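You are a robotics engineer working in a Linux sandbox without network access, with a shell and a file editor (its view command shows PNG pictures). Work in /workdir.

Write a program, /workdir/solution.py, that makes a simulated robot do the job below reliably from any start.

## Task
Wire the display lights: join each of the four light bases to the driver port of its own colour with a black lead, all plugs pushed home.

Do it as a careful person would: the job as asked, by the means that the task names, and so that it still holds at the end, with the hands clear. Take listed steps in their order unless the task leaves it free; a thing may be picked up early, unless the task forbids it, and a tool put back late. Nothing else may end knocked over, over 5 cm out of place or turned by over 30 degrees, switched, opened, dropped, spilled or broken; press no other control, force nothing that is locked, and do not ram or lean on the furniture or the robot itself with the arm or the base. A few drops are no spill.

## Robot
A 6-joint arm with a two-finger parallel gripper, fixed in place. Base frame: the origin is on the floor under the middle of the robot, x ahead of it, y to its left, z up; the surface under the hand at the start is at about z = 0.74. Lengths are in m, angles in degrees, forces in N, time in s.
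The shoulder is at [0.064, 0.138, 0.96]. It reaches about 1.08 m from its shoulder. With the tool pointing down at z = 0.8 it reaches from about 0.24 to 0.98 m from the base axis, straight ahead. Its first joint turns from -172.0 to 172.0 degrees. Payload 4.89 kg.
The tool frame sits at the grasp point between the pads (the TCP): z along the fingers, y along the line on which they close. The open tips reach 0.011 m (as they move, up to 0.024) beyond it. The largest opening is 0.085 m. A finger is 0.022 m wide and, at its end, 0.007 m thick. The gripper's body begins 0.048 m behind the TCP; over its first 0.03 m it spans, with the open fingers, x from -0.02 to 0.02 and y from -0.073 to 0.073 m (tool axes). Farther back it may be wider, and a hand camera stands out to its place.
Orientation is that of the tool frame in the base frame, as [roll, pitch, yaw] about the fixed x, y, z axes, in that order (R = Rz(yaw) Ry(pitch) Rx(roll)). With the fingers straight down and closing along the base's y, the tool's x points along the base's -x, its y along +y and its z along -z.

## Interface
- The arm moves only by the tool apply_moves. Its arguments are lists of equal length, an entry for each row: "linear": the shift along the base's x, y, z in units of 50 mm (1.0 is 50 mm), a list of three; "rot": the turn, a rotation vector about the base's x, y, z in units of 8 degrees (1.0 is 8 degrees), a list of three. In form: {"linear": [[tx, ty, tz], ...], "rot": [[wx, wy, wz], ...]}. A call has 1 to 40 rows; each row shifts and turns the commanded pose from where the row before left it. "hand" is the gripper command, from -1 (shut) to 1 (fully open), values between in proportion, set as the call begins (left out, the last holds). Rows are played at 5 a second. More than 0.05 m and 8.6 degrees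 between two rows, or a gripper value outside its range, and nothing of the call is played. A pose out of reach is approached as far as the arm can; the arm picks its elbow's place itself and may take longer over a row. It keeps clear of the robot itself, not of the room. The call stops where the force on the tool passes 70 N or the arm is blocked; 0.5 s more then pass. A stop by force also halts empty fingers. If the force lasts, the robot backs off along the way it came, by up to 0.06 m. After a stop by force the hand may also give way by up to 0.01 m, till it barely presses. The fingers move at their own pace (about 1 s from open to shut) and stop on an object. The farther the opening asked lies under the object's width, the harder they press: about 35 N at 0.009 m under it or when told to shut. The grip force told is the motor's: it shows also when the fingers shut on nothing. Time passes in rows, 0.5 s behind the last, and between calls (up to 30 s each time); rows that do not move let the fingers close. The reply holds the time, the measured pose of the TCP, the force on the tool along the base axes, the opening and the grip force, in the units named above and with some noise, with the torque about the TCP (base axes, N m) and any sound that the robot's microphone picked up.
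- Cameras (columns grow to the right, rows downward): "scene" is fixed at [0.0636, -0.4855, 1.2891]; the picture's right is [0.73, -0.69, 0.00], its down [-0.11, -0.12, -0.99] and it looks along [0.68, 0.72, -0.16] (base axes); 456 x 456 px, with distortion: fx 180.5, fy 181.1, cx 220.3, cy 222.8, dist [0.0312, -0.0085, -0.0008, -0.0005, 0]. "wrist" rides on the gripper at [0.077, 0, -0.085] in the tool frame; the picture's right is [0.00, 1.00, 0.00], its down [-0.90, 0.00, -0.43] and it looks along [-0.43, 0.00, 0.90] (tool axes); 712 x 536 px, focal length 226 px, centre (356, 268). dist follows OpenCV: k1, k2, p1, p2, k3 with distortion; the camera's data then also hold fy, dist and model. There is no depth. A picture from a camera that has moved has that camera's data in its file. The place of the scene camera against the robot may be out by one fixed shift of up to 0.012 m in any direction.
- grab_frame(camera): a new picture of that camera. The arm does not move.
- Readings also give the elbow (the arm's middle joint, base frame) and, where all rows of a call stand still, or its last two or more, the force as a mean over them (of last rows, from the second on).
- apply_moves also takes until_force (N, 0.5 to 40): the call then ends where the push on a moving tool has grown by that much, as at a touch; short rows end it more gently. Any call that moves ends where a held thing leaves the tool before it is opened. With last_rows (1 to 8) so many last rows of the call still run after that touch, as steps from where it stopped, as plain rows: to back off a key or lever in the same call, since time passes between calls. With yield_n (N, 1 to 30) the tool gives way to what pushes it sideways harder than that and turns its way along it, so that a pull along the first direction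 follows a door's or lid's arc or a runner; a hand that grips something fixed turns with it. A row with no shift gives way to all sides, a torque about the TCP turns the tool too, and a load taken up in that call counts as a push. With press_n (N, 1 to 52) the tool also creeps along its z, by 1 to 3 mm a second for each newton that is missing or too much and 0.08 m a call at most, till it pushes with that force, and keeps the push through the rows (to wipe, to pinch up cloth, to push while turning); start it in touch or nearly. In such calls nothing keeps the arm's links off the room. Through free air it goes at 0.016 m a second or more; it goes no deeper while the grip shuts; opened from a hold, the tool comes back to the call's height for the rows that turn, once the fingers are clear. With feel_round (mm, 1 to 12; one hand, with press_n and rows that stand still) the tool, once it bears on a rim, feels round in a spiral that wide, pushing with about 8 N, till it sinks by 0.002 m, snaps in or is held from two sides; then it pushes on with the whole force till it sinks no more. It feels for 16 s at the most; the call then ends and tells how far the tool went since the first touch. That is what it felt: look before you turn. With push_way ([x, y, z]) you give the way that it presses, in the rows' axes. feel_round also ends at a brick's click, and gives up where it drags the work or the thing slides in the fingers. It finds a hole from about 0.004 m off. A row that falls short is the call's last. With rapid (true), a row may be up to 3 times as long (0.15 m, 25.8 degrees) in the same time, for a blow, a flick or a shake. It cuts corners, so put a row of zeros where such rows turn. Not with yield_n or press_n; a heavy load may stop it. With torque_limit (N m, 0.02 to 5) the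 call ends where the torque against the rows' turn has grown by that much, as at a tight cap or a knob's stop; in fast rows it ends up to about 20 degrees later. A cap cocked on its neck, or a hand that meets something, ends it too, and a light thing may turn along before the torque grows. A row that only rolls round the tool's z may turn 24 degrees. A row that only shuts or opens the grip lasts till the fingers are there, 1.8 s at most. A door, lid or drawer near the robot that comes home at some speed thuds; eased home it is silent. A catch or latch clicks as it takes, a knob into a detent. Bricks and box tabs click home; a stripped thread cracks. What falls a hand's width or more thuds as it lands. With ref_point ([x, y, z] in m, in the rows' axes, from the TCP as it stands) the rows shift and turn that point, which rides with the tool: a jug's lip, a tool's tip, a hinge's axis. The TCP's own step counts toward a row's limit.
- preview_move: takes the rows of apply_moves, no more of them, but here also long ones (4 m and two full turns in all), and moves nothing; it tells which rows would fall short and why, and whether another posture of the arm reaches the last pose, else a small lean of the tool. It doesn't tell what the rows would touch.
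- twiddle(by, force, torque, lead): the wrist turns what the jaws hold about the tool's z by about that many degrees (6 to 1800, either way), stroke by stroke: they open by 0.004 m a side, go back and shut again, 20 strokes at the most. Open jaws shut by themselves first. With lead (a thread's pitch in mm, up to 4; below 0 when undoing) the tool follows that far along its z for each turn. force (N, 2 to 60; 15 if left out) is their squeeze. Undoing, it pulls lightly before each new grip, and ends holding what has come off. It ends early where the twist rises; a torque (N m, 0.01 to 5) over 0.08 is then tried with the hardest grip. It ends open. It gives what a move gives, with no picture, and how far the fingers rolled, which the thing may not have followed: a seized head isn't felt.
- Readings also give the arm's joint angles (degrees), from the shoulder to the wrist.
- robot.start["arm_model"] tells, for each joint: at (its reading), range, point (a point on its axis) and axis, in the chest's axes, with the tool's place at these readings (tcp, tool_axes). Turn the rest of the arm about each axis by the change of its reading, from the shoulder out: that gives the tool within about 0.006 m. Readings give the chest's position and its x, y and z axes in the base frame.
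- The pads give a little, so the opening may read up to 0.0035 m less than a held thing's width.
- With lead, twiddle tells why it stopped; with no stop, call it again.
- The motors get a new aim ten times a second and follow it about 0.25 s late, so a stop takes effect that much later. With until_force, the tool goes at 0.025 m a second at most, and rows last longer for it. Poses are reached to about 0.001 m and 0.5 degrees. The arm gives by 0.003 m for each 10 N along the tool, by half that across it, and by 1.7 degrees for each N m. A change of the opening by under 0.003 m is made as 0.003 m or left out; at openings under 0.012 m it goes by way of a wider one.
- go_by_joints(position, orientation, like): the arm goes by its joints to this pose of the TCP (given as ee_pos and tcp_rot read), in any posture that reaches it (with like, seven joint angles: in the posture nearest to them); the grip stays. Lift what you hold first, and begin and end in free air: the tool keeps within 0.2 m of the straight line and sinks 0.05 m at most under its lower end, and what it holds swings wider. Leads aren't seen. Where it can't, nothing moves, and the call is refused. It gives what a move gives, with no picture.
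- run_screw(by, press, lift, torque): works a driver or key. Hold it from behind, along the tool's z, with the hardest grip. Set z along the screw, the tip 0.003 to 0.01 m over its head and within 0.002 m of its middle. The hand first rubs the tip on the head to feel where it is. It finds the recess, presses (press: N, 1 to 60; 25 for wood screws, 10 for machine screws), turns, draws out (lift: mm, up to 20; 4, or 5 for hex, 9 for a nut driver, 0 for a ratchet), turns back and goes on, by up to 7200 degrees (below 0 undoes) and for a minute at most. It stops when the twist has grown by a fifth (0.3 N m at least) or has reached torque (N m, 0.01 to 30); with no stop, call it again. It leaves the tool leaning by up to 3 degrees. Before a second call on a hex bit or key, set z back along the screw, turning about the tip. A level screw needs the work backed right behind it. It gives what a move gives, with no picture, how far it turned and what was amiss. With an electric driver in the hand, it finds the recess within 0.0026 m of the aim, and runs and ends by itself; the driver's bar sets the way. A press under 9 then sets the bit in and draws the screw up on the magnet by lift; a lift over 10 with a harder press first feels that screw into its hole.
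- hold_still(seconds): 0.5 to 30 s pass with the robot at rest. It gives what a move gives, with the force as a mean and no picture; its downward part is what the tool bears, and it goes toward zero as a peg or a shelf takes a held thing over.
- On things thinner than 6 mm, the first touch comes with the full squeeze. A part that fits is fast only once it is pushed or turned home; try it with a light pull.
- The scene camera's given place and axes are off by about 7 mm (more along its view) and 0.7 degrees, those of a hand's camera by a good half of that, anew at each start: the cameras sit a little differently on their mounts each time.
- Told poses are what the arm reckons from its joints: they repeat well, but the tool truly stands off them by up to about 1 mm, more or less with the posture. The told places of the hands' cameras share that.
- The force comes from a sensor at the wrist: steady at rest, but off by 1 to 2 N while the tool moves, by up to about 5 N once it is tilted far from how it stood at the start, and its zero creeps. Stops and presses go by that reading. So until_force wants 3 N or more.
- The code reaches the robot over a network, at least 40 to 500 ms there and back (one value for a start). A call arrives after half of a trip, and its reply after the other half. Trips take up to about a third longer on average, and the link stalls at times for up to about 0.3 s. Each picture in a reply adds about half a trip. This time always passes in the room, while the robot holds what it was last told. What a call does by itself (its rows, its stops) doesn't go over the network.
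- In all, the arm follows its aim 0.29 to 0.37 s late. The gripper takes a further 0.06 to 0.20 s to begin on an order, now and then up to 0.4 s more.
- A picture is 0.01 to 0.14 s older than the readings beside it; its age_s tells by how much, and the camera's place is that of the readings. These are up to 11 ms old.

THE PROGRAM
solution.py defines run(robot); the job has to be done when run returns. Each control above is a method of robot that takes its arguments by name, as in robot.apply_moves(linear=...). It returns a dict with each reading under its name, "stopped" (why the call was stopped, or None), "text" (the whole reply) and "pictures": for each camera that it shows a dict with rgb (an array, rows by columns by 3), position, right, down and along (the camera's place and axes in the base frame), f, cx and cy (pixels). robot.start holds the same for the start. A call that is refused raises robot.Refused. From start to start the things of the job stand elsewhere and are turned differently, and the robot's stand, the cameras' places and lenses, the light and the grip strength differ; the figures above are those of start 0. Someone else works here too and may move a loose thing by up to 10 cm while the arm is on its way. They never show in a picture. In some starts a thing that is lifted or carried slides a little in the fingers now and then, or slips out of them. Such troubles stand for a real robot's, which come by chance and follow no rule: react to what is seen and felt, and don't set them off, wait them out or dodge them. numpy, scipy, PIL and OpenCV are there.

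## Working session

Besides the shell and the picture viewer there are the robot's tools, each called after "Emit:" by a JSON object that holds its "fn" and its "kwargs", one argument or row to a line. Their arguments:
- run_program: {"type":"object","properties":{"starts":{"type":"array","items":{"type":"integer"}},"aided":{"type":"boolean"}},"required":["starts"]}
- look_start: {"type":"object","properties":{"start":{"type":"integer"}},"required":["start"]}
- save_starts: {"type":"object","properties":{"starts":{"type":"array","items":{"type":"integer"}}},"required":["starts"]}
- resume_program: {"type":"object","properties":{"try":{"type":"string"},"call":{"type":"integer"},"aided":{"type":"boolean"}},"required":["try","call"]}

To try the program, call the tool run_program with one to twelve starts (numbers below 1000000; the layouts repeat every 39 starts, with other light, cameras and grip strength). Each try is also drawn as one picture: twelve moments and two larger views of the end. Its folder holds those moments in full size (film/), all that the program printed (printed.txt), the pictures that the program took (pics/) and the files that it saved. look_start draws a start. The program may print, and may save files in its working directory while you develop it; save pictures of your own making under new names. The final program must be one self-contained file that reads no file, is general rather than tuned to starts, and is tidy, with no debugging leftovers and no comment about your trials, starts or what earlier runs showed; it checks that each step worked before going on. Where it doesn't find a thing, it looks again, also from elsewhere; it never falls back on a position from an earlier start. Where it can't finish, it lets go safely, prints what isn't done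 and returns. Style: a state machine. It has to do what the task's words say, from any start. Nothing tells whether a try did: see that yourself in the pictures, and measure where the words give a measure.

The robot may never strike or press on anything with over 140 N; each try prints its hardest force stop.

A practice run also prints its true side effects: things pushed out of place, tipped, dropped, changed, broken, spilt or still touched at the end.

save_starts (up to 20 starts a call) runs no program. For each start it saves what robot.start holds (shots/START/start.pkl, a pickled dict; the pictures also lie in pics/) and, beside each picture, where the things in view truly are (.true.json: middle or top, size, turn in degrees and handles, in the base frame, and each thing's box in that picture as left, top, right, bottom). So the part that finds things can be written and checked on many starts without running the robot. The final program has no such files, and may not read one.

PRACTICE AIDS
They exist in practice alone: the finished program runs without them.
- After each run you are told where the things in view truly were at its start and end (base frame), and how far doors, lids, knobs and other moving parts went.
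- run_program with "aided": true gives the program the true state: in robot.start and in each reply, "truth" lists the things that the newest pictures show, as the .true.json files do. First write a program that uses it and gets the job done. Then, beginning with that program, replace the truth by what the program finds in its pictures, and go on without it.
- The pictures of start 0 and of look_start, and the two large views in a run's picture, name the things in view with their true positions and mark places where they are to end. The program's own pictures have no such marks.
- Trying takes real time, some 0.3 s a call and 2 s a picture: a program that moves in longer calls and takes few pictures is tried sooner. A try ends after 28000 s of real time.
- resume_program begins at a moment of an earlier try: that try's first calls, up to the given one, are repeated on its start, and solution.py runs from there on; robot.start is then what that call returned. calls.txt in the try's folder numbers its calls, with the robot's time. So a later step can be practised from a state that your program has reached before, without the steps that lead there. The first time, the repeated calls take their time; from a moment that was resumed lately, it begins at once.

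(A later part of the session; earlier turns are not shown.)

```bash
cd /workdir && wc -l src/* && cat src/e_job.py
```

```text
  131 src/a_head.py
  144 src/b_sockets.py
  274 src/c_leads.py
   99 src/d_arm.py
  527 src/e_job.py
 1175 total


# ---------------------------------------------------------------------------------------------
# Planning
# ---------------------------------------------------------------------------------------------
def grasp_pose(heel, yaw, lean):
    """The pose of the tool that has the heel of its fingers at this place."""
    axes = tool_axes(yaw, lean)
    return heel - axes @ PAD_HEEL, axes


def plug_grasp(plug, lean):
    """The pose in which the fingers hold a plug by the rear of its body."""
    return grasp_pose(plug.place - 0.012 * heading(plug.yaw) - PLUG_RADIUS * UP, plug.yaw, lean)


def clear_of_boxes(row, place, axes):
    """Whether the hand can come to this pose along its own axis without meeting the boxes."""
    corners = np.vstack([place + HAND_CORNERS @ axes.T - back * axes[:, 2] for back in (0, 0.025, 0.05)])
    return bool(np.all((row.depth(corners) > 0.005) | (corners[:, 2] > row.table + BOX_HEIGHT + 0.01)))


def in_frame(points, place, yaw, lean, table):
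    """Points as lengths along a leaning approach to `place`, distances to its side, and heights."""
    height = points[:, 2] - table
    along = (points - place) @ heading(yaw)
    return along + height * np.tan(lean), along, np.abs((points - place) @ heading(yaw + np.pi / 2)), height


def socket_gap(hull, row, socket):
    """How far the plug in a socket is seen to be from home, or None if the socket is empty."""
    place = row.places[socket]
    body = place - np.linspace(0.012, 0.034, 8)[:, None] * row.inward
    if max(hull.at(body - droop * UP).mean() for droop in (0, 0.004)) < 0.4:
        return None
    plug = fit_plug(hull, Plug(place - (PLUG_HALF + 0.002) * row.inward, row.yaw))
    return max((place - plug.place) @ row.inward - PLUG_HALF, place[2] - plug.place[2] - 0.001)


def crowding(points, plug, table):
    """How many points lie where the fingers come down beside a plug, or where it is to be lifted."""
    slanted, along, side, height = in_frame(points, plug.place, plug.yaw, LEANS[1], table)
    fingers = (along < 0.016) & (slanted > -0.019) & (side < 0.021) & (slanted < 0.03)
    over = (along > -0.02) & (along < 0.03) & (side < 0.013) & (height > 0.009)
    return int(np.sum(fingers | over))


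def beside_plug(points, plug, table):
    """The points that are neither this plug nor its shadow."""
    _, _, side, height = in_frame(points, plug.place, plug.yaw, 0.0, table)
    return points[(side > np.where(height < 0.005, 0.012, 0.009)) | (height > 0.021)]


def obstacles(leads, lead, plug, skip=30):
    """Points on all leads, without the first stretch from this plug."""
    return np.vstack([lead.line_from(plug)[skip:]]
                     + [other.line_from(other.ends[0]) for other in leads if other is not lead])


def strain(row, socket, partner):
    """How badly it suits to carry a lead's first plug to this socket: it should neither cross nor drag its partner."""
    offset = partner.place - row.places[socket]
    spread = offset @ unit(row.places[row.mate[socket]] - row.places[socket])
    reach = np.linalg.norm(offset)
    return max(0.05 - spread, 0) / 0.05 + max(reach - 0.27, 0) / 0.1 + 0.5 * reach


def choose_step(row, leads, pairs):
    """The next lead, its first plug and that plug's socket, so that the cords get least in each other's way."""
    arches = {pair: row.arch(pair) for pair in pairs}
    jobs = {(lead, pair): list(zip(sorted(lead.ends, key=lambda plug: plug.place @ row.across), pair))
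            for lead in leads for pair in pairs}
    first = {(lead, pair): min(((strain(row, k, lead.other(plug)), plug, k) for plug, k in job), key=lambda way: way[0])
             for (lead, pair), job in jobs.items()}
    effort = {step: first[step][0] + 6 * sum(np.sum((plug.place - row.places[k]) ** 2) for plug, k in job)
              for step, job in jobs.items()}
    lies_on = {(upper, lead): sum(crowding(upper.line_from(upper.ends[0]), plug, row.table) > 0 for plug in lead.ends)
               for upper, lead in itertools.permutations(leads, 2)}

    def hindrance(pair, plug, socket):
        """Whether the cord between a pair of sockets will hang on this plug, or pen it in."""
        gap = cv2.pointPolygonTest(np.float32(arches[pair]), tuple(plug.place[:2]), True)
        return 0.6 * np.exp(-(gap / 0.035) ** 4) + 0.4 * (gap > 0 and not pair[0] < socket < pair[1])

    hinders = {(pair, step): sum(hindrance(pair, *end) for end in job) for pair in pairs for step, job in jobs.items()}

    def trouble(steps):
        return (sum(effort[step] for step in steps) + 0.3 * (steps[0][0].margin < SURE_MARGIN)
                + sum(hinders[pair, later] + lies_on[later[0], lead]
                      for (lead, pair), later in itertools.combinations(steps, 2)))

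    count = min(len(leads), len(pairs))
    step = min((list(zip(order, colours)) for order in itertools.permutations(leads, count)
                for colours in itertools.permutations(pairs, count)), key=trouble)[0]
    return (step[0], *first[step][1:])


def pinch_spots(row, leads, lead, plug):
    """Places to pinch a plug's cord, as (index along it, yaw): clear, low and near the plug first."""
    cord, spots = plug.cord, []
    for index in range(4, min(len(cord) - 8, 62)):
        along = cord[index + 3] - cord[index - 3]
        yaw = row.yaw + wrap(2 * (np.arctan2(along[1], along[0]) - row.yaw)) / 2
        others = obstacles(leads, lead, plug, skip=index + 24)
        _, ahead, side, _ = in_frame(others, cord[index], yaw, 0.0, row.table)
        room = np.maximum(np.abs(ahead) - 0.017, side - 0.02).min()
        spots.append((-min(room, 0.004) + 3 * max(cord[index, 2] - row.table - 0.006, 0) + 0.0001 * index, index, yaw))
    return [spot[1:] for spot in sorted(spots)]


def tow_shifts(row, leads, lead, plug, index):
    """Ways to move the pinched point `index` of a cord, each with where the plug will lie: the best first.

    Close behind the plug the cord is stiff enough to carry it sideways; farther off it only pulls."""
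    cord, anchor = plug.cord, lead.other(plug)
    lengths = np.cumsum(np.linalg.norm(np.diff(cord, axis=0, prepend=cord[:1]), axis=1))
    stiff = np.clip(1 - (lengths[index] - 0.04) / 0.06, 0, 1)
    away = unit((cord[index] - plug.place) * [1, 1, 0])
    others = obstacles(leads, lead, plug, skip=index + 40)[:, :2]
    options = []
    for distance, turn in itertools.product(np.arange(0.04, 0.17, 0.015), np.radians(np.arange(0, 360, 15))):
        shift = distance * heading(turn)
        goal = cord[index] + shift
        moved = Plug(plug.place + stiff * shift + (1 - stiff) * max(shift @ away, 0) * away, plug.yaw)
        room = min(np.linalg.norm(others - point[:2], axis=1).min() for point in (moved.place, moved.tail))
        taut = anchor.socket is not None and np.linalg.norm(goal - anchor.tail) > 0.9 * (lengths[-1] - lengths[index])
        if (not taut and 0.05 < row.depth(goal) < 0.34 and row.depth(moved.place) > 0.05
                and abs((goal - row.middle) @ row.across) < 0.42):
            worth = min(room, 0.045) - 0.1 * distance + 0.008 * heading(turn) @ away
            options.append((worth - 0.03 * alike(moved, plug), shift, moved))
    return [option[1:] for option in sorted(options, key=lambda option: -option[0])]


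# ---------------------------------------------------------------------------------------------
# The job
# ---------------------------------------------------------------------------------------------
State = enum.Enum("State", "FIND_SOCKETS CALIBRATE SURVEY PLAN INSPECT TOW PICK CARRY INSERT FEEL SHOVE "
                           "RELEASE REGRIP UNPLUG LAY_DOWN FINISH END")


class Wiring:
    """The state machine: each state is the method of its name, and returns the next state."""

    def __init__(self, robot):
        self.arm = Arm(robot)
        self.visits = dict.fromkeys(State, 0)
        self.discs = self.row = None
        self.leads = []
        self.tried = set()         # sockets at which a plug has been pushed
        self.home = []             # sockets whose plug went home, in that order
        self.stuck = []            # sockets with a plug that is not home
        self.partner = None        # of the plug last put in: its lead's other plug, and how sure that was
        self.awkward = []          # plugs that could not be taken where they lay
        self.tows = 0              # since the last pick
        self.offset = 0.0          # by how much to the side of where they were seen the holes have been felt
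        self.feels = 0             # with the plug in the hand
        self.lead = self.plug = self.socket = None
        self.lean = self.hold = self.resting = None

    def run(self):
        state = State.FIND_SOCKETS
        while state is not State.END:
            self.visits[state] += 1
            if state in (State.FIND_SOCKETS, State.SURVEY) and self.visits[state] > MOST_ROUNDS:
                state = State.FINISH
            state = getattr(self, state.name.lower())()

    # -- Finding things ------------------------------------------------------------------------
    def find_sockets(self):
        """Look along the table until all eight coloured discs are in one picture."""
        arm = self.arm
        x, y, yaw, lean = SEARCH_POSES[(self.visits[State.FIND_SOCKETS] - 1) % len(SEARCH_POSES)]
        arm.move(([x, y, NOMINAL_TABLE + 0.26], tool_axes(np.radians(yaw), np.radians(lean))), opening=FULL_OPENING)
        view = arm.look()
        discs = find_discs(view, heading(0), NOMINAL_TABLE + SOCKET_HEIGHT)
        if 0 < len(discs) < 8:
            view = arm.look_at(np.mean([disc["place"] for disc in discs], axis=0), 0.32, 0.0, np.radians(30))
            discs = find_discs(view, heading(0), NOMINAL_TABLE + SOCKET_HEIGHT)
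        if len(discs) != 8:
            return State.FIND_SOCKETS
        self.discs = view, sorted(discs, key=lambda disc: disc["place"][1])
        return State.CALIBRATE

    def calibrate(self):
        """See the discs from several sides, and solve for their places and the camera's mount together."""
        arm = self.arm
        view, discs = self.discs
        places = np.array([disc["place"] for disc in discs])
        colours = [[disc["colour"]] for disc in discs]
        row = Row(places, [disc["colour"] for disc in discs])
        views, sightings = [view], [(view, k, view.project(place)) for k, place in enumerate(places)]
        for side, distance, turn, lean in CALIBRATION_VIEWS:
            view = arm.look_at(row.spot(0, side, 0.06), distance, row.yaw + np.radians(turn), np.radians(lean))
            views.append(view)
            for k, place in enumerate(places):
                disc = measure_disc(view, place, row.inward)
                if disc:
                    sightings.append((view, k, view.project(disc["place"])))
                    colours[k].append(disc["colour"])
            arm.mount, places, error = adjust_bundle(views, sightings, places, arm.mount)
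        if error > 0.6 or min(map(len, colours)) < 3:
            return State.FIND_SOCKETS
        self.row = Row(places, [np.median(seen, axis=0) for seen in colours])
        arm.table = self.row.table
        return State.SURVEY

    def survey(self):
        """See the whole table, from other places each time: which sockets are filled, how the leads lie."""
        arm, row = self.arm, self.row
        count = self.visits[State.SURVEY]
        shift, turn = 0.03 * np.sin(2.4 * count), np.radians(8) * np.cos(1.7 * count)
        way = 1 if (arm.place - row.middle) @ row.across < 0 else -1
        views = [arm.look_at(row.spot(depth, way * side + shift), distance, row.yaw + turn, np.radians(lean))
                 for depth, side, distance, lean in SURVEY_VIEWS]
        corners = np.array([row.spot(depth, side) for depth in (0, 0.46) for side in (-0.55, 0.55)])
        hull = Hull(views, corners.min(0), corners.max(0), row.table)
        gaps = {k: gap for k in self.tried if (gap := socket_gap(hull, row, k)) is not None}
        self.home = [k for k in self.home if k in gaps and gaps[k] < (0.0025 if arm.heard_pop else 0.0045)]
        arm.heard_pop = False
        self.stuck = [k for k in gaps if k not in self.home]
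        seated = [Plug(row.places[k] - PLUG_HALF * row.inward, row.yaw, score=1.0, socket=k) for k in gaps]

        def loose_at(points):
            return (row.depth(points) > 0.004) & np.all(
                [np.linalg.norm(points - plug.place, axis=-1) > 0.018 for plug in seated], axis=0)

        self.leads = find_leads(hull, seated + (find_plugs(hull, loose_at) if len(seated) < 8 else []), row.mate)
        return State.PLAN

    def plan(self):
        """Choose the next plug and its socket: faults are mended first, then a lead that is begun is finished."""
        row = self.row
        wrong = [k for lead in self.leads for k in lead.sockets
                 if row.mate[k] in self.home and row.mate[k] not in lead.sockets and k in self.home]
        if self.stuck or wrong:
            self.socket = self.stuck[0] if self.stuck else max(wrong, key=self.home.index)
            return State.REGRIP
        if len(self.home) == len(row.places):
            return State.FINISH
        begun = [lead for lead in self.leads if len(lead.loose) == 1]
        fresh = [lead for lead in self.leads if len(lead.loose) == 2]
        pairs = [pair for pair in row.pairs if not set(pair) & set(self.home)]
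        if begun:
            self.lead = max(begun, key=lambda lead: lead.margin)
            self.plug, self.socket = self.lead.loose[0], row.mate[self.lead.sockets[0]]
            if self.sureness() < SURE_MARGIN and self.tows < 2:
                return State.TOW
        elif fresh and pairs:
            self.lead, self.plug, self.socket = choose_step(row, fresh, pairs)
        else:
            return State.SURVEY
        return State.INSPECT

    def sureness(self):
        """How sure it is that the chosen plug belongs to the begun lead, by this look and the one before it was begun."""
        before, margin = self.partner
        agrees = np.linalg.norm(before.place - self.plug.place) < 0.02
        return self.lead.margin + (margin if agrees else -min(margin, SURE_MARGIN))

    def inspect(self):
        """Look at the plug closely: is it still there, and can the fingers take it where it lies?"""
        arm, row, plug = self.arm, self.row, self.plug
        self.lean = self.lean_for(plug)
        patient = self.tows < 3
        if self.lean is None or patient and (any(alike(plug, other) for other in self.awkward)
                                             or crowding(obstacles(self.leads, self.lead, plug), plug, row.table)):
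            return State.TOW
        views = [arm.look_at(plug.place + side * row.across + ahead * row.inward, 0.2, row.yaw, np.radians(lean))
                 for ahead, side, lean in CLOSE_VIEWS]
        place, axes = plug_grasp(plug, self.lean)
        arm.move((place - 0.1 * axes[:, 2], axes))
        views.append(arm.look())
        hull = Hull(views, plug.place - 0.08, plug.place + 0.08, row.table)
        seen, reversed_ = (fit_plug(hull, Plug(plug.place, plug.yaw + turn)) for turn in (0, np.pi))
        if seen.score < max(2 * FAINT_SCORE, reversed_.score) or not alike(seen, plug):
            self.awkward.append(plug)
            return State.SURVEY
        crowd = crowding(beside_plug(hull.points(DARK), seen, row.table), seen, row.table)
        if patient and (crowd > 100 or seen.place[2] - row.table > PLUG_RADIUS + 0.0025):
            return State.TOW
        self.plug = Plug(np.append(seen.place[:2], row.table + PLUG_RADIUS), seen.yaw)
        self.partner = self.lead.other(plug), self.lead.margin
        return State.PICK

    def lean_for(self, plug):
        """The least lean with which the hand gets to this plug and to the socket, or None."""
        row = self.row
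        seated = Plug(row.places[self.socket] - 0.008 * row.inward, row.yaw)
        for lean in LEANS:
            place, axes = plug_grasp(plug, lean)
            if (clear_of_boxes(row, place, axes) and self.arm.reaches(*plug_grasp(seated, lean))
                    and all(self.arm.reaches(place + offset, axes) for offset in (0, 0.065 * UP, -0.1 * axes[:, 2]))):
                return lean
        return None

    # -- Handling ------------------------------------------------------------------------------
    def come_down(self, place, axes, opening):
        """Bring the open fingers exactly over a grasp and most of the way down. False if they meet something."""
        arm = self.arm
        arm.move((place - 0.1 * axes[:, 2], axes), opening=opening, rest=4)
        if not arm.move((place - 0.018 * axes[:, 2], axes), step=0.01, until_force=GUARD):
            return False
        arm.trim(0.0008)
        return arm.move((place - 0.005 * axes[:, 2], axes), step=0.004, rest=0, until_force=GUARD)

    def take(self, place, axes, opening):
        """Come down to a grasp, feel for the table and shut just over it. False if something is in the way."""
        arm = self.arm
        if not self.come_down(place, axes, opening):
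            return False
        arm.move((place + 0.004 * axes[:, 2], axes), step=0.0007, rest=0, until_force=4)
        if (arm.place + arm.axes @ PAD_HEEL)[2] > self.row.table + 0.0028:
            return False
        arm.move((arm.place + 0.0012 * UP, axes))
        arm.grip(0.0)
        return True

    def holds_plug(self):
        return abs(self.arm.opening - 2 * PLUG_RADIUS + 0.0005) < 0.0015

    def withdraw(self, opening=0.022):
        """Let go and lift the hand out; where a cord holds it back, slip out to one side."""
        arm, row = self.arm, self.row
        arm.grip(opening)
        for back, aside, force in ((0, 0, GUARD), (0.03, 0, GUARD), (0.02, 0.03, GUARD), (0.02, -0.06, GUARD),
                                   (0.02, 0.03, 15), (0, 0, 25)):
            if back:
                arm.move((arm.place - back * row.inward + aside * row.across, None), until_force=force)
            rise = row.table + SAFE_HEIGHT + 0.01 - arm.place[2]
            if rise < 0.01 or arm.move((arm.place + rise * UP, None), step=0.01, until_force=force):
                return

    def tow(self):
        """Pinch the cord of a plug that cannot be taken where it lies, and draw the plug to open ground."""
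        arm, row, plug = self.arm, self.row, self.plug
        spots = pinch_spots(row, self.leads, self.lead, plug)[2 * self.tows:]
        self.tows += 1
        poses = ((index, grasp_pose(np.append(plug.cord[index, :2], row.table) - heel * heading(yaw), yaw, lean))
                 for index, yaw in spots for heel, lean in ((0.011, 0.0), (0.006, 0.17), (0.003, 0.35), (0.002, 0.5)))
        index, pose = next(((index, pose) for index, pose in poses
                            if clear_of_boxes(row, *pose) and arm.reaches(*pose)), (None, None))
        if pose is None:
            return State.SURVEY
        place, axes = pose
        shifts = [(shift, moved) for shift, moved in tow_shifts(row, self.leads, self.lead, plug, index)[:60]
                  if clear_of_boxes(row, place + shift, axes) and arm.reaches(place + shift, axes)]
        if not shifts:
            return State.SURVEY
        shift = next((shift for shift, moved in shifts if self.lean_for(moved) is not None), shifts[0][0])
        if self.take(place, axes, opening=0.014) and 0.0008 < arm.opening < 0.006:
            lifted = arm.aim + 0.005 * UP
            arm.move((lifted, None), (lifted + shift, None), step=0.01, until_force=GUARD)
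        self.withdraw(0.014)
        return State.SURVEY

    def pick(self):
        """Take the plug by its body, and note where it sits in the hand."""
        arm, plug = self.arm, self.plug
        self.tows = self.feels = 0
        if not (self.take(*plug_grasp(plug, self.lean), opening=0.019) and self.holds_plug()):
            self.awkward.append(plug)
            self.withdraw()
            return State.SURVEY
        self.hold = arm.axes.T @ (plug.place - arm.place) * [1, 0, 1]
        self.resting = plug
        return State.CARRY

    def seat(self):
        """Where the middle of the plug is expected to be once it is home."""
        row = self.row
        side, rise = FEELS[self.feels]
        return row.places[self.socket] - PLUG_HALF * row.inward + (self.offset + side) * row.across + rise * UP

    def ready_pose(self):
        """The pose that has the held plug in line with its socket, the pin just short of the face."""
        axes = tool_axes(self.row.yaw, self.lean)
        return self.seat() - (PIN_LENGTH + 0.003) * self.row.inward - axes @ self.hold, axes

    def carry(self):
        """Lift the plug over the cords and bring it before its socket."""
        arm, row = self.arm, self.row
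        ready, axes = self.ready_pose()
        back = ready - 0.008 * row.inward
        lifted = arm.aim + 0.065 * UP
        turning = lifted - max(0.1 - row.depth(lifted), 0) * abs(np.sin(self.plug.yaw - row.yaw)) * row.inward
        arrived = arm.move((lifted, None), (turning, axes), (back + 0.03 * UP, axes), (back, axes), (ready, axes),
                           step=0.008, until_force=GUARD)
        if arrived:
            arm.trim(0.0004)
        if not self.holds_plug():
            self.withdraw()
            return State.SURVEY
        if not arrived:
            self.awkward.append(self.plug)
            return State.LAY_DOWN
        return State.INSERT

    def held_place(self):
        """Where the middle of the held plug is, if it has not slid in the fingers."""
        return self.arm.place + self.arm.axes @ self.hold

    def pushes(self):
        """Push along the socket's axis a little at a time, and tell each time the force and the way left to go.

        The wrist sinks and tips under the load, which would wedge the pin: each step makes up for that."""
        arm, row = self.arm, self.row
        free, level = arm.force, tool_axes(row.yaw, self.lean)
        for _ in range(30):
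            shift = (PUSH_STEP * row.inward + (self.seat() - self.held_place()) * UP
                     + SIDE_GIVE * ((arm.force - free) @ row.across) * row.across)
            axes = level @ arm.axes.T @ arm.aim_axes
            if not arm.move((arm.aim + shift + (arm.aim_axes - axes) @ self.hold, axes), step=0.001):
                return
            yield (free - arm.force) @ row.inward, (self.seat() - self.held_place()) @ row.inward

    def insert(self):
        """Push the plug in until it snaps home, meets the rim, or slides in the fingers."""
        arm, row = self.arm, self.row
        self.tried.add(self.socket)
        arm.heard_snap = False
        for push, gap in self.pushes():
            if arm.heard_snap or push > MOST_PUSH or gap < -0.002:
                break
            if push > RIM_FORCE and gap > 0.75 * PIN_LENGTH:
                return State.FEEL
        felt = (self.held_place() - row.places[self.socket]) @ row.across
        self.offset += 0.6 * (np.clip(felt, -0.002, 0.002) - self.offset)
        return State.RELEASE if arm.heard_snap else State.SHOVE

    def feel(self):
        """The pin is on the rim of the hole: draw back, and aim a little beside the last place."""
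        arm, row = self.arm, self.row
        ready, axes = self.ready_pose()
        self.ease_off()
        arm.move((arm.aim + (ready - arm.aim) @ row.inward * row.inward, axes), step=0.002)
        if self.feels + 1 == len(FEELS) or not self.holds_plug():
            return State.UNPLUG
        self.feels += 1
        arm.move(self.ready_pose(), step=0.002)
        arm.trim(0.0004)
        return State.INSERT

    def shove(self):
        """A plug too tight for the fingers' friction: hold it by the boot, and push on the shoulder of its body."""
        arm, row = self.arm, self.row
        self.feels = 0
        self.ease_off()
        arm.grip(0.019)
        axes = tool_axes(row.yaw, self.lean)
        self.hold = PAD_EDGE + axes.T @ row.inward * (PLUG_HALF + PLUG_RADIUS * np.tan(self.lean))
        if arm.move((self.seat() - 0.008 * row.inward - axes @ self.hold, axes), step=0.004, until_force=GUARD):
            arm.trim(0.0006)
            arm.grip(0.0)
            for push, gap in self.pushes():
                if arm.heard_snap or push > MOST_PUSH or gap < -0.004:
                    break
        return State.RELEASE

    def ease_off(self):
        """Take the load off the plug."""
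        arm, row = self.arm, self.row
        arm.move((arm.place - 0.0005 * row.inward, tool_axes(row.yaw, self.lean)))

    def release(self):
        """Leave the plug in its socket. It counts as home if it has snapped, and the next look bears that out."""
        self.ease_off()
        self.withdraw()
        if self.arm.heard_snap:
            self.home.append(self.socket)
        return State.SURVEY

    def regrip(self):
        """Take hold of a plug that sits loosely in a socket, or in a wrong one."""
        arm, row = self.arm, self.row
        plug = Plug(row.places[self.socket] - (PLUG_HALF + 0.003) * row.inward - 0.003 * UP, row.yaw)
        self.lean = next((lean for lean in LEANS if arm.reaches(*plug_grasp(plug, lean))), LEANS[-1])
        place, axes = plug_grasp(plug, self.lean)
        if self.come_down(place, axes, opening=0.019) and arm.move((place, axes), step=0.002, until_force=GUARD):
            arm.grip(0.0)
        if not self.holds_plug():
            self.withdraw()
            return State.SURVEY
        self.hold = arm.axes.T @ (plug.place - arm.place) * [1, 0, 1]
        lines = np.vstack([lead.line_from(lead.ends[0]) for lead in self.leads] + [row.places])
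        self.resting = Plug(max((row.spot(depth, (plug.place - row.middle) @ row.across + side, PLUG_RADIUS)
                                 for depth in (0.07, 0.1, 0.13) for side in (0, -0.03, 0.03)),
                                key=lambda spot: np.linalg.norm((lines - spot)[:, :2], axis=1).min()), row.yaw)
        return State.UNPLUG

    def unplug(self):
        """Draw the held plug back out; one that stays in against a firm pull is home."""
        arm, row = self.arm, self.row
        self.home = [k for k in self.home if k != self.socket]
        came_out = arm.move((arm.aim - 0.028 * row.inward, None), step=0.002, until_force=40)
        if came_out and self.holds_plug():
            return State.LAY_DOWN
        self.home.append(self.socket)
        self.withdraw()
        return State.SURVEY

    def lay_down(self):
        """Lay the held plug on the table, where there was room for it."""
        arm = self.arm
        axes = tool_axes(self.resting.yaw, self.lean)
        place = self.resting.place - axes @ self.hold
        over = place + 0.065 * UP
        arm.move((np.append(arm.place[:2], over[2]), None), (over, None), (over, axes), step=0.008, until_force=GUARD)
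        arm.move((np.append(arm.place[:2], place[2] + 0.001), None), step=0.005, until_force=4)
        self.withdraw()
        return State.SURVEY

    def finish(self):
        """Take the hand away, and tell what is not done."""
        arm, row = self.arm, self.row
        if row is None:
            print("Not done: the eight sockets were not found.")
            return State.END
        arm.look_at(row.spot(0.05, 0), 0.4, row.yaw)
        if len(self.home) < len(row.places):
            print(f"Not done: only {len(self.home)} of the {len(row.places)} plugs are home.")
        else:
            print("All four leads are plugged in.")
        return State.END


def run(robot):
    Wiring(robot).run()
```

```bash
cd /workdir && cat src/a_head.py && cat src/d_arm.py && cat dev/build.sh && cat dev/dbg.py
```

```text
"""Wire four light bases to the driver ports of their own colours with four black leads."""
import enum
import itertools

import cv2
import numpy as np
from scipy import ndimage
from scipy.optimize import least_squares, minimize
from scipy.spatial.transform import Rotation

UP = np.array([0.0, 0.0, 1.0])
NOMINAL_TABLE = 0.74

# Sizes of the parts (m).
DISC_RADIUS = 0.014
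SOCKET_HEIGHT = 0.040
PLUG_RADIUS = 0.006
PLUG_HALF = 0.014          # half the length of a plug's body
PIN_LENGTH = 0.010
BOOT_LENGTH = 0.010
CORD_RADIUS = 0.002
CORD_LENGTH = 0.372        # from boot to boot
BOX_HEIGHT = 0.070

# What the pictures must show.
DARK = 0.33                # how much darker than its surroundings a cord or plug is at least
CLEAR_SCORE = 0.30         # contrast along the outline of a plug that is beyond doubt
FAINT_SCORE = 0.12         # the least that is worth tracing
WORST_TRACE = 90.0         # cost of a traced cord from which on it is not believed
SURE_MARGIN = 8.0          # by how much a pairing must beat every other

# The robot (m, tool axes).
JOINTS = (0, 1, 3, 4, 5, 6)
FULL_OPENING = 0.085
PAD_HEEL = np.array([0.011, 0.0, 0.0232])      # the lowest corner of leaning, nearly shut fingers
PAD_EDGE = np.array([-0.011, 0.0, 0.013])      # on their front edge, a little above the tips
CAMERA_PLACE = np.array([0.077, 0.0, -0.085])
CAMERA_AXIS = np.array([-0.428, 0.0, 0.904])
HAND_CORNERS = np.array([(x, side * y, z) for side in (-1, 1) for x, y, z in (
    (-0.011, 0.019, 0.023), (0.011, 0.019, 0.023), (-0.014, 0.030, -0.015), (0.014, 0.030, -0.015),
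    (-0.020, 0.065, -0.048), (0.020, 0.065, -0.048), (0.095, 0.025, -0.070))])
GUARD = 6.0                # force (N) that ends a move which should meet nothing
LEANS = np.radians([20, 24, 28, 32])           # of the fingers on a plug: more lean reaches farther
SAFE_HEIGHT = 0.115        # of the TCP over the table: clear of the boxes and the cords

# Pushing a plug in.
PUSH_STEP = 0.0015         # m
RIM_FORCE = 13.0           # N: with so much, a pin that has not entered is on the rim of the hole
MOST_PUSH = 50.0           # N
SIDE_GIVE = 0.0001         # m for each N with which the hole draws the pin to one side
FEELS = 0.001 * np.array([(0, 0), (-1.5, 0), (1.5, 0), (0, 2), (0, -2), (0, 4), (-3, 0), (3, 0), (0, -4), (0, 6)])
                           # where to try the pin in turn: to the side and up

# Where to look from (m, degrees).
SEARCH_POSES = ((0.60, 0.14, 0, 35), (0.55, -0.10, 0, 35), (0.55, 0.35, 0, 35), (0.45, 0.10, 0, 25),
                (0.70, 0.10, 0, 40), (0.50, 0.00, -30, 35), (0.50, 0.25, 30, 35))     # x, y, yaw, lean
CALIBRATION_VIEWS = ((0, 0.26, 0, 25), (-0.17, 0.22, 25, 30), (-0.15, 0.20, -20, 0), (0, 0.17, 0, 0),
                     (0.15, 0.20, 20, 0), (0.17, 0.22, -25, 30))                      # side, distance, turn, lean
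SURVEY_VIEWS = ((0.02, -0.27, 0.28, -20), (0.16, -0.20, 0.33, -15), (0.06, -0.14, 0.36, 28), (0.02, 0.00, 0.28, -20),
                (0.06, 0.14, 0.36, 28), (0.16, 0.20, 0.33, -15), (0.02, 0.27, 0.28, -20))  # depth, side, distance, lean
CLOSE_VIEWS = ((0.03, -0.11, -5), (0.06, 0.0, -20), (0.03, 0.11, -5))                 # ahead, side, lean
MOST_ROUNDS = 40           # of looking over the table


def unit(v):
    v = np.asarray(v, float)
    return v / np.maximum(np.linalg.norm(v, axis=-1, keepdims=True), 1e-12)


def heading(yaw):
    """Level unit vector at this angle (radians) from the base's x."""
    return np.array([np.cos(yaw), np.sin(yaw), 0.0])


def wrap(angle):
    return (angle + np.pi) % (2 * np.pi) - np.pi


def yaw_of(axes):
    """The heading across which the fingers close."""
    return float(np.arctan2(-axes[0, 1], axes[1, 1]))


def tool_axes(yaw, lean=0.0):
    """Fingers down and closing across the heading, their tips leaning ahead by `lean` (radians)."""
    return Rotation.from_euler("ZY", [yaw, -lean]).as_matrix() @ np.diag([-1.0, 1.0, -1.0])


# ---------------------------------------------------------------------------------------------
# Camera
# ---------------------------------------------------------------------------------------------
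class View:
    """A picture of the hand camera; `mount` is the shift and turn that correct its told place."""

    def __init__(self, picture, mount):
        self.rgb = np.asarray(picture["rgb"], np.float32)
        self.focal = float(picture["f"])
        self.middle = np.array([picture["cx"], picture["cy"]], float) - 0.5
        told = np.column_stack([picture["right"], picture["down"], picture["along"]])
        self.told_axes = Rotation.from_matrix(told).as_matrix()
        self.told_place = np.asarray(picture["position"], float)
        self.set_mount(mount)

    def set_mount(self, mount):
        self.place = self.told_place + self.told_axes @ mount[:3]
        self.axes = self.told_axes @ Rotation.from_rotvec(mount[3:]).as_matrix()

    def project(self, points):
        local = (np.asarray(points) - self.place) @ self.axes
        return self.middle + self.focal * local[..., :2] / np.maximum(local[..., 2:], 1e-3)

    def rays(self, pixels):
        flat = (np.asarray(pixels, float) - self.middle) / self.focal
        return np.concatenate([flat, np.ones_like(flat[..., :1])], -1) @ self.axes.T

    def on_plane(self, pixels, point, normal):
        rays = self.rays(pixels)
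        return self.place + rays * (((point - self.place) @ normal) / (rays @ normal))[..., None]

    def at_height(self, pixels, z):
        return self.on_plane(pixels, z * UP, UP)

    def pixel_size(self, point):
        return float((point - self.place) @ self.axes[:, 2]) / self.focal

    def sample(self, points, image=None):
        """The picture's values at a 2-D array of points in space."""
        pixels = self.project(points).astype(np.float32)
        return cv2.remap(self.rgb if image is None else image, pixels[..., 0], pixels[..., 1],
                         cv2.INTER_LINEAR, borderMode=cv2.BORDER_CONSTANT, borderValue=0)


# ---------------------------------------------------------------------------------------------
# Arm
# ---------------------------------------------------------------------------------------------
class Arm:
    """Moves the tool to absolute poses and keeps the latest readings."""

    def __init__(self, robot):
        self.robot = robot
        self.mount = np.zeros(6)
        self.table = NOMINAL_TABLE
        self.heard_snap = self.heard_pop = False       # a plug going home, a plug coming out
        self.read(robot.start)
        self.aim, self.aim_axes = self.place, self.axes
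        self.model = robot.start["arm_model"]
        self.chest = np.array(robot.start["chest position"], float)

    def joint_pose(self, angles):
        place, axes = np.array(self.model["tcp"], float), np.array(self.model["tool_axes"], float).T
        for joint, angle in reversed(list(zip(JOINTS, angles))):
            turn = unit(self.model["axis"][joint]) * np.radians(angle - self.model["at"][joint])
            turn, pivot = Rotation.from_rotvec(turn).as_matrix(), np.array(self.model["point"][joint])
            place, axes = pivot + turn @ (place - pivot), turn @ axes
        return place + self.chest, axes

    def reaches(self, place, axes):
        """Whether the arm gets to this pose with its elbow still a little bent."""
        def misfit(angles):
            at, turned = self.joint_pose(angles)
            return np.concatenate([at - place, 0.2 * (turned - axes).ravel()])

        low, high = np.array([self.model["range"][joint] for joint in JOINTS], float).T
        low, high = low + [2, 2, 20, 2, 2, 2], high - 2
        swing = np.degrees(np.arctan2(place[1], place[0])) - 8
        roll = swing - np.degrees(yaw_of(axes))
        first = np.clip([swing, 45, 70, 130, 90, roll], low + 1, high - 1)
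        return least_squares(misfit, first, bounds=(low, high), ftol=1e-4, max_nfev=40).cost < 1e-6

    def read(self, reply):
        self.reply = reply
        self.place = np.array(reply["ee_pos"], float)
        self.axes = Rotation.from_euler("xyz", reply["tcp_rot"], degrees=True).as_matrix()
        self.force = np.array(reply.get("mean force", reply["wrist_force"]), float)
        self.opening = float(reply["gripper_width"])
        self.heard_snap |= "snap" in reply.get("text", "")
        self.heard_pop |= "pop" in reply.get("text", "")

    def move(self, *poses, step=0.04, rest=2, opening=None, **options):
        """Go through (place, axes) poses in straight lines; None keeps a part. False if stopped."""
        linear, rot = [], []
        place, axes = self.aim, self.aim_axes
        for next_place, next_axes in poses:
            next_place = place if next_place is None else np.asarray(next_place, float)
            next_axes = axes if next_axes is None else next_axes
            shift = next_place - place
            turn = Rotation.from_matrix(next_axes @ axes.T).as_rotvec(degrees=True)
            rows = max(1, int(np.ceil(max(np.linalg.norm(shift) / step, np.linalg.norm(turn) / 7))))
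            linear += [(shift / rows / 0.05).tolist()] * rows
            rot += [(turn / rows / 8).tolist()] * rows
            place, axes = next_place, next_axes
        linear += [[0.0] * 3] * rest
        rot += [[0.0] * 3] * rest
        if opening is not None:
            options["hand"] = float(np.clip(2 * opening / FULL_OPENING - 1, -1, 1))
        for first in range(0, len(linear), 40):
            self.read(self.robot.apply_moves(linear=linear[first:first + 40], rot=rot[first:first + 40], **options))
            if self.reply["stopped"]:
                self.aim, self.aim_axes = self.place, self.axes
                return False
        self.aim, self.aim_axes = place, axes
        return True

    def trim(self, tolerance):
        """Take out what the tool still stands off its aim."""
        place, axes = self.aim, self.aim_axes
        for _ in range(3):
            turn = Rotation.from_matrix(axes @ self.axes.T).magnitude()
            if np.linalg.norm(place - self.place) < tolerance and turn < 15 * tolerance:
                break
            self.aim, self.aim_axes = self.place, self.axes
            self.move((place, axes))

    def grip(self, opening):
        self.move(rest=5, opening=opening)

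    def look(self):
        return View(self.robot.grab_frame(camera="wrist")["pictures"]["wrist"], self.mount)

    def look_at(self, target, distance, yaw=0.0, lean=0.0):
        """A picture centred on `target`, with the tool leaning more where the reach demands it."""
        for more in np.radians(np.arange(0, 61, 7.5)):
            axes = tool_axes(yaw, lean + more)
            place = target - axes @ (CAMERA_PLACE + distance * CAMERA_AXIS)
            place[2] = max(place[2], self.table + SAFE_HEIGHT)
            if self.reaches(place, axes):
                break
        self.move((place, axes), opening=FULL_OPENING)
        return self.look()

#!/bin/bash
cd /workdir
cat src/[a-e]_*.py > solution.py
if [ "$1" != clean ]; then cat dev/dbg.py $@ >> solution.py; fi
python3 -m py_compile solution.py && echo built


import pickle,sys,time
np.set_printoptions(precision=4,suppress=True,linewidth=200)
_LOG=open('log.txt','w')
def log(*a):
    print(*a,file=_LOG,flush=True)
_mv=Arm.move
def _move(s,*p,**k):
    r=_mv(s,*p,**k)
    t=s.reply
    extra=[l for l in t['text'].split('\n') if l.split(':')[0] not in ('clock','ee_pos','tcp_rot','wrist_force','mean force','ft_torque','gripper_width','grip_force','joint angles','elbow',"joints allow a turn about the tool's z of",'chest position','chest axes')]
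    log('  mv',sys._getframe(1).f_code.co_name,'t',t['clock'],'goal',None if not p or p[-1][0] is None else np.array(p[-1][0]),k,'pos',s.place,t['tcp_rot'],'F',s.force,'T',t['ft_torque'],'w',s.opening,t['grip_force'],extra)
    return r
Arm.move=_move
_N=[0]; _TR={}
def _look(s):
    o=s.robot.grab_frame(camera='wrist')
    p=dict(o['pictures']['wrist']); v=View(p,s.mount)
    p['rgb']=cv2.imencode('.png',p['rgb'])[1]
    pickle.dump(dict(pic=p,mount=s.mount,truth=o.get('truth'),place=s.place,axes=s.axes,opening=s.opening),open('v%03d.pkl'%_N[0],'wb'))
    v.truth=o.get('truth'); v.n=_N[0]; _N[0]+=1
    return v
Arm.look=_look
def _pl(p): return None if p is None else '(%.4f %.4f %.4f y%d p%d s%.2f k%s)'%(*p.place,np.degrees(p.yaw),np.degrees(p.pitch),p.score,p.socket)
def _wrap(name):
    f=getattr(Wiring,name)
    def g(w):
        n0=_N[0];t0=time.process_time()
        log('>',name.upper())
        r=f(w)
        x=''
        if name=='calibrate' and w.row is not None: log('SOCK',w.row.places.tolist()); x=str(w.row.pairs)+str(w.arm.mount)
        if name=='survey':
            x='home %s stuck %s '%(w.home,w.stuck)+' '.join('[%s %s c%.1f m%.1f]'%(_pl(l.ends[0]),_pl(l.ends[1]),l.cost,l.margin) for l in w.leads)
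            pickle.dump(dict(first=n0,last=_N[0],filled=list(w.home),leads=[dict(ends=[(p.place,p.yaw,p.score,p.socket) for p in l.ends],cost=l.cost,margin=l.margin,cord=l.ends[0].cord) for l in w.leads]),open('s%03d.pkl'%n0,'wb'))
        if name in('plan','inspect','tow','pick'): x='%s -> %s'%(_pl(w.plug),w.socket)
        if name in('insert','shove'): x='gap=%.1f off=%.1f snap=%s'%(1000*(w.seat()-w.held_place())@w.row.inward,1000*(w.held_place()-w.row.places[w.socket])@w.row.across,w.arm.heard_snap)
        for key in ('crowd','first','snapped','note'):
            if hasattr(w,key): x+=' %s=%s'%(key,round(float(getattr(w,key)),4) if key!='note' else w.note); delattr(w,key)
        log('<',name.upper(),r.name,'v%d-%d'%(n0,_N[0]-1),'cpu%.1f'%(time.process_time()-t0),x)
        return r
    setattr(Wiring,name,g)
for _s in State:
    if _s.name!='END': _wrap(_s.name.lower())
MOST_ROUNDS=18
```

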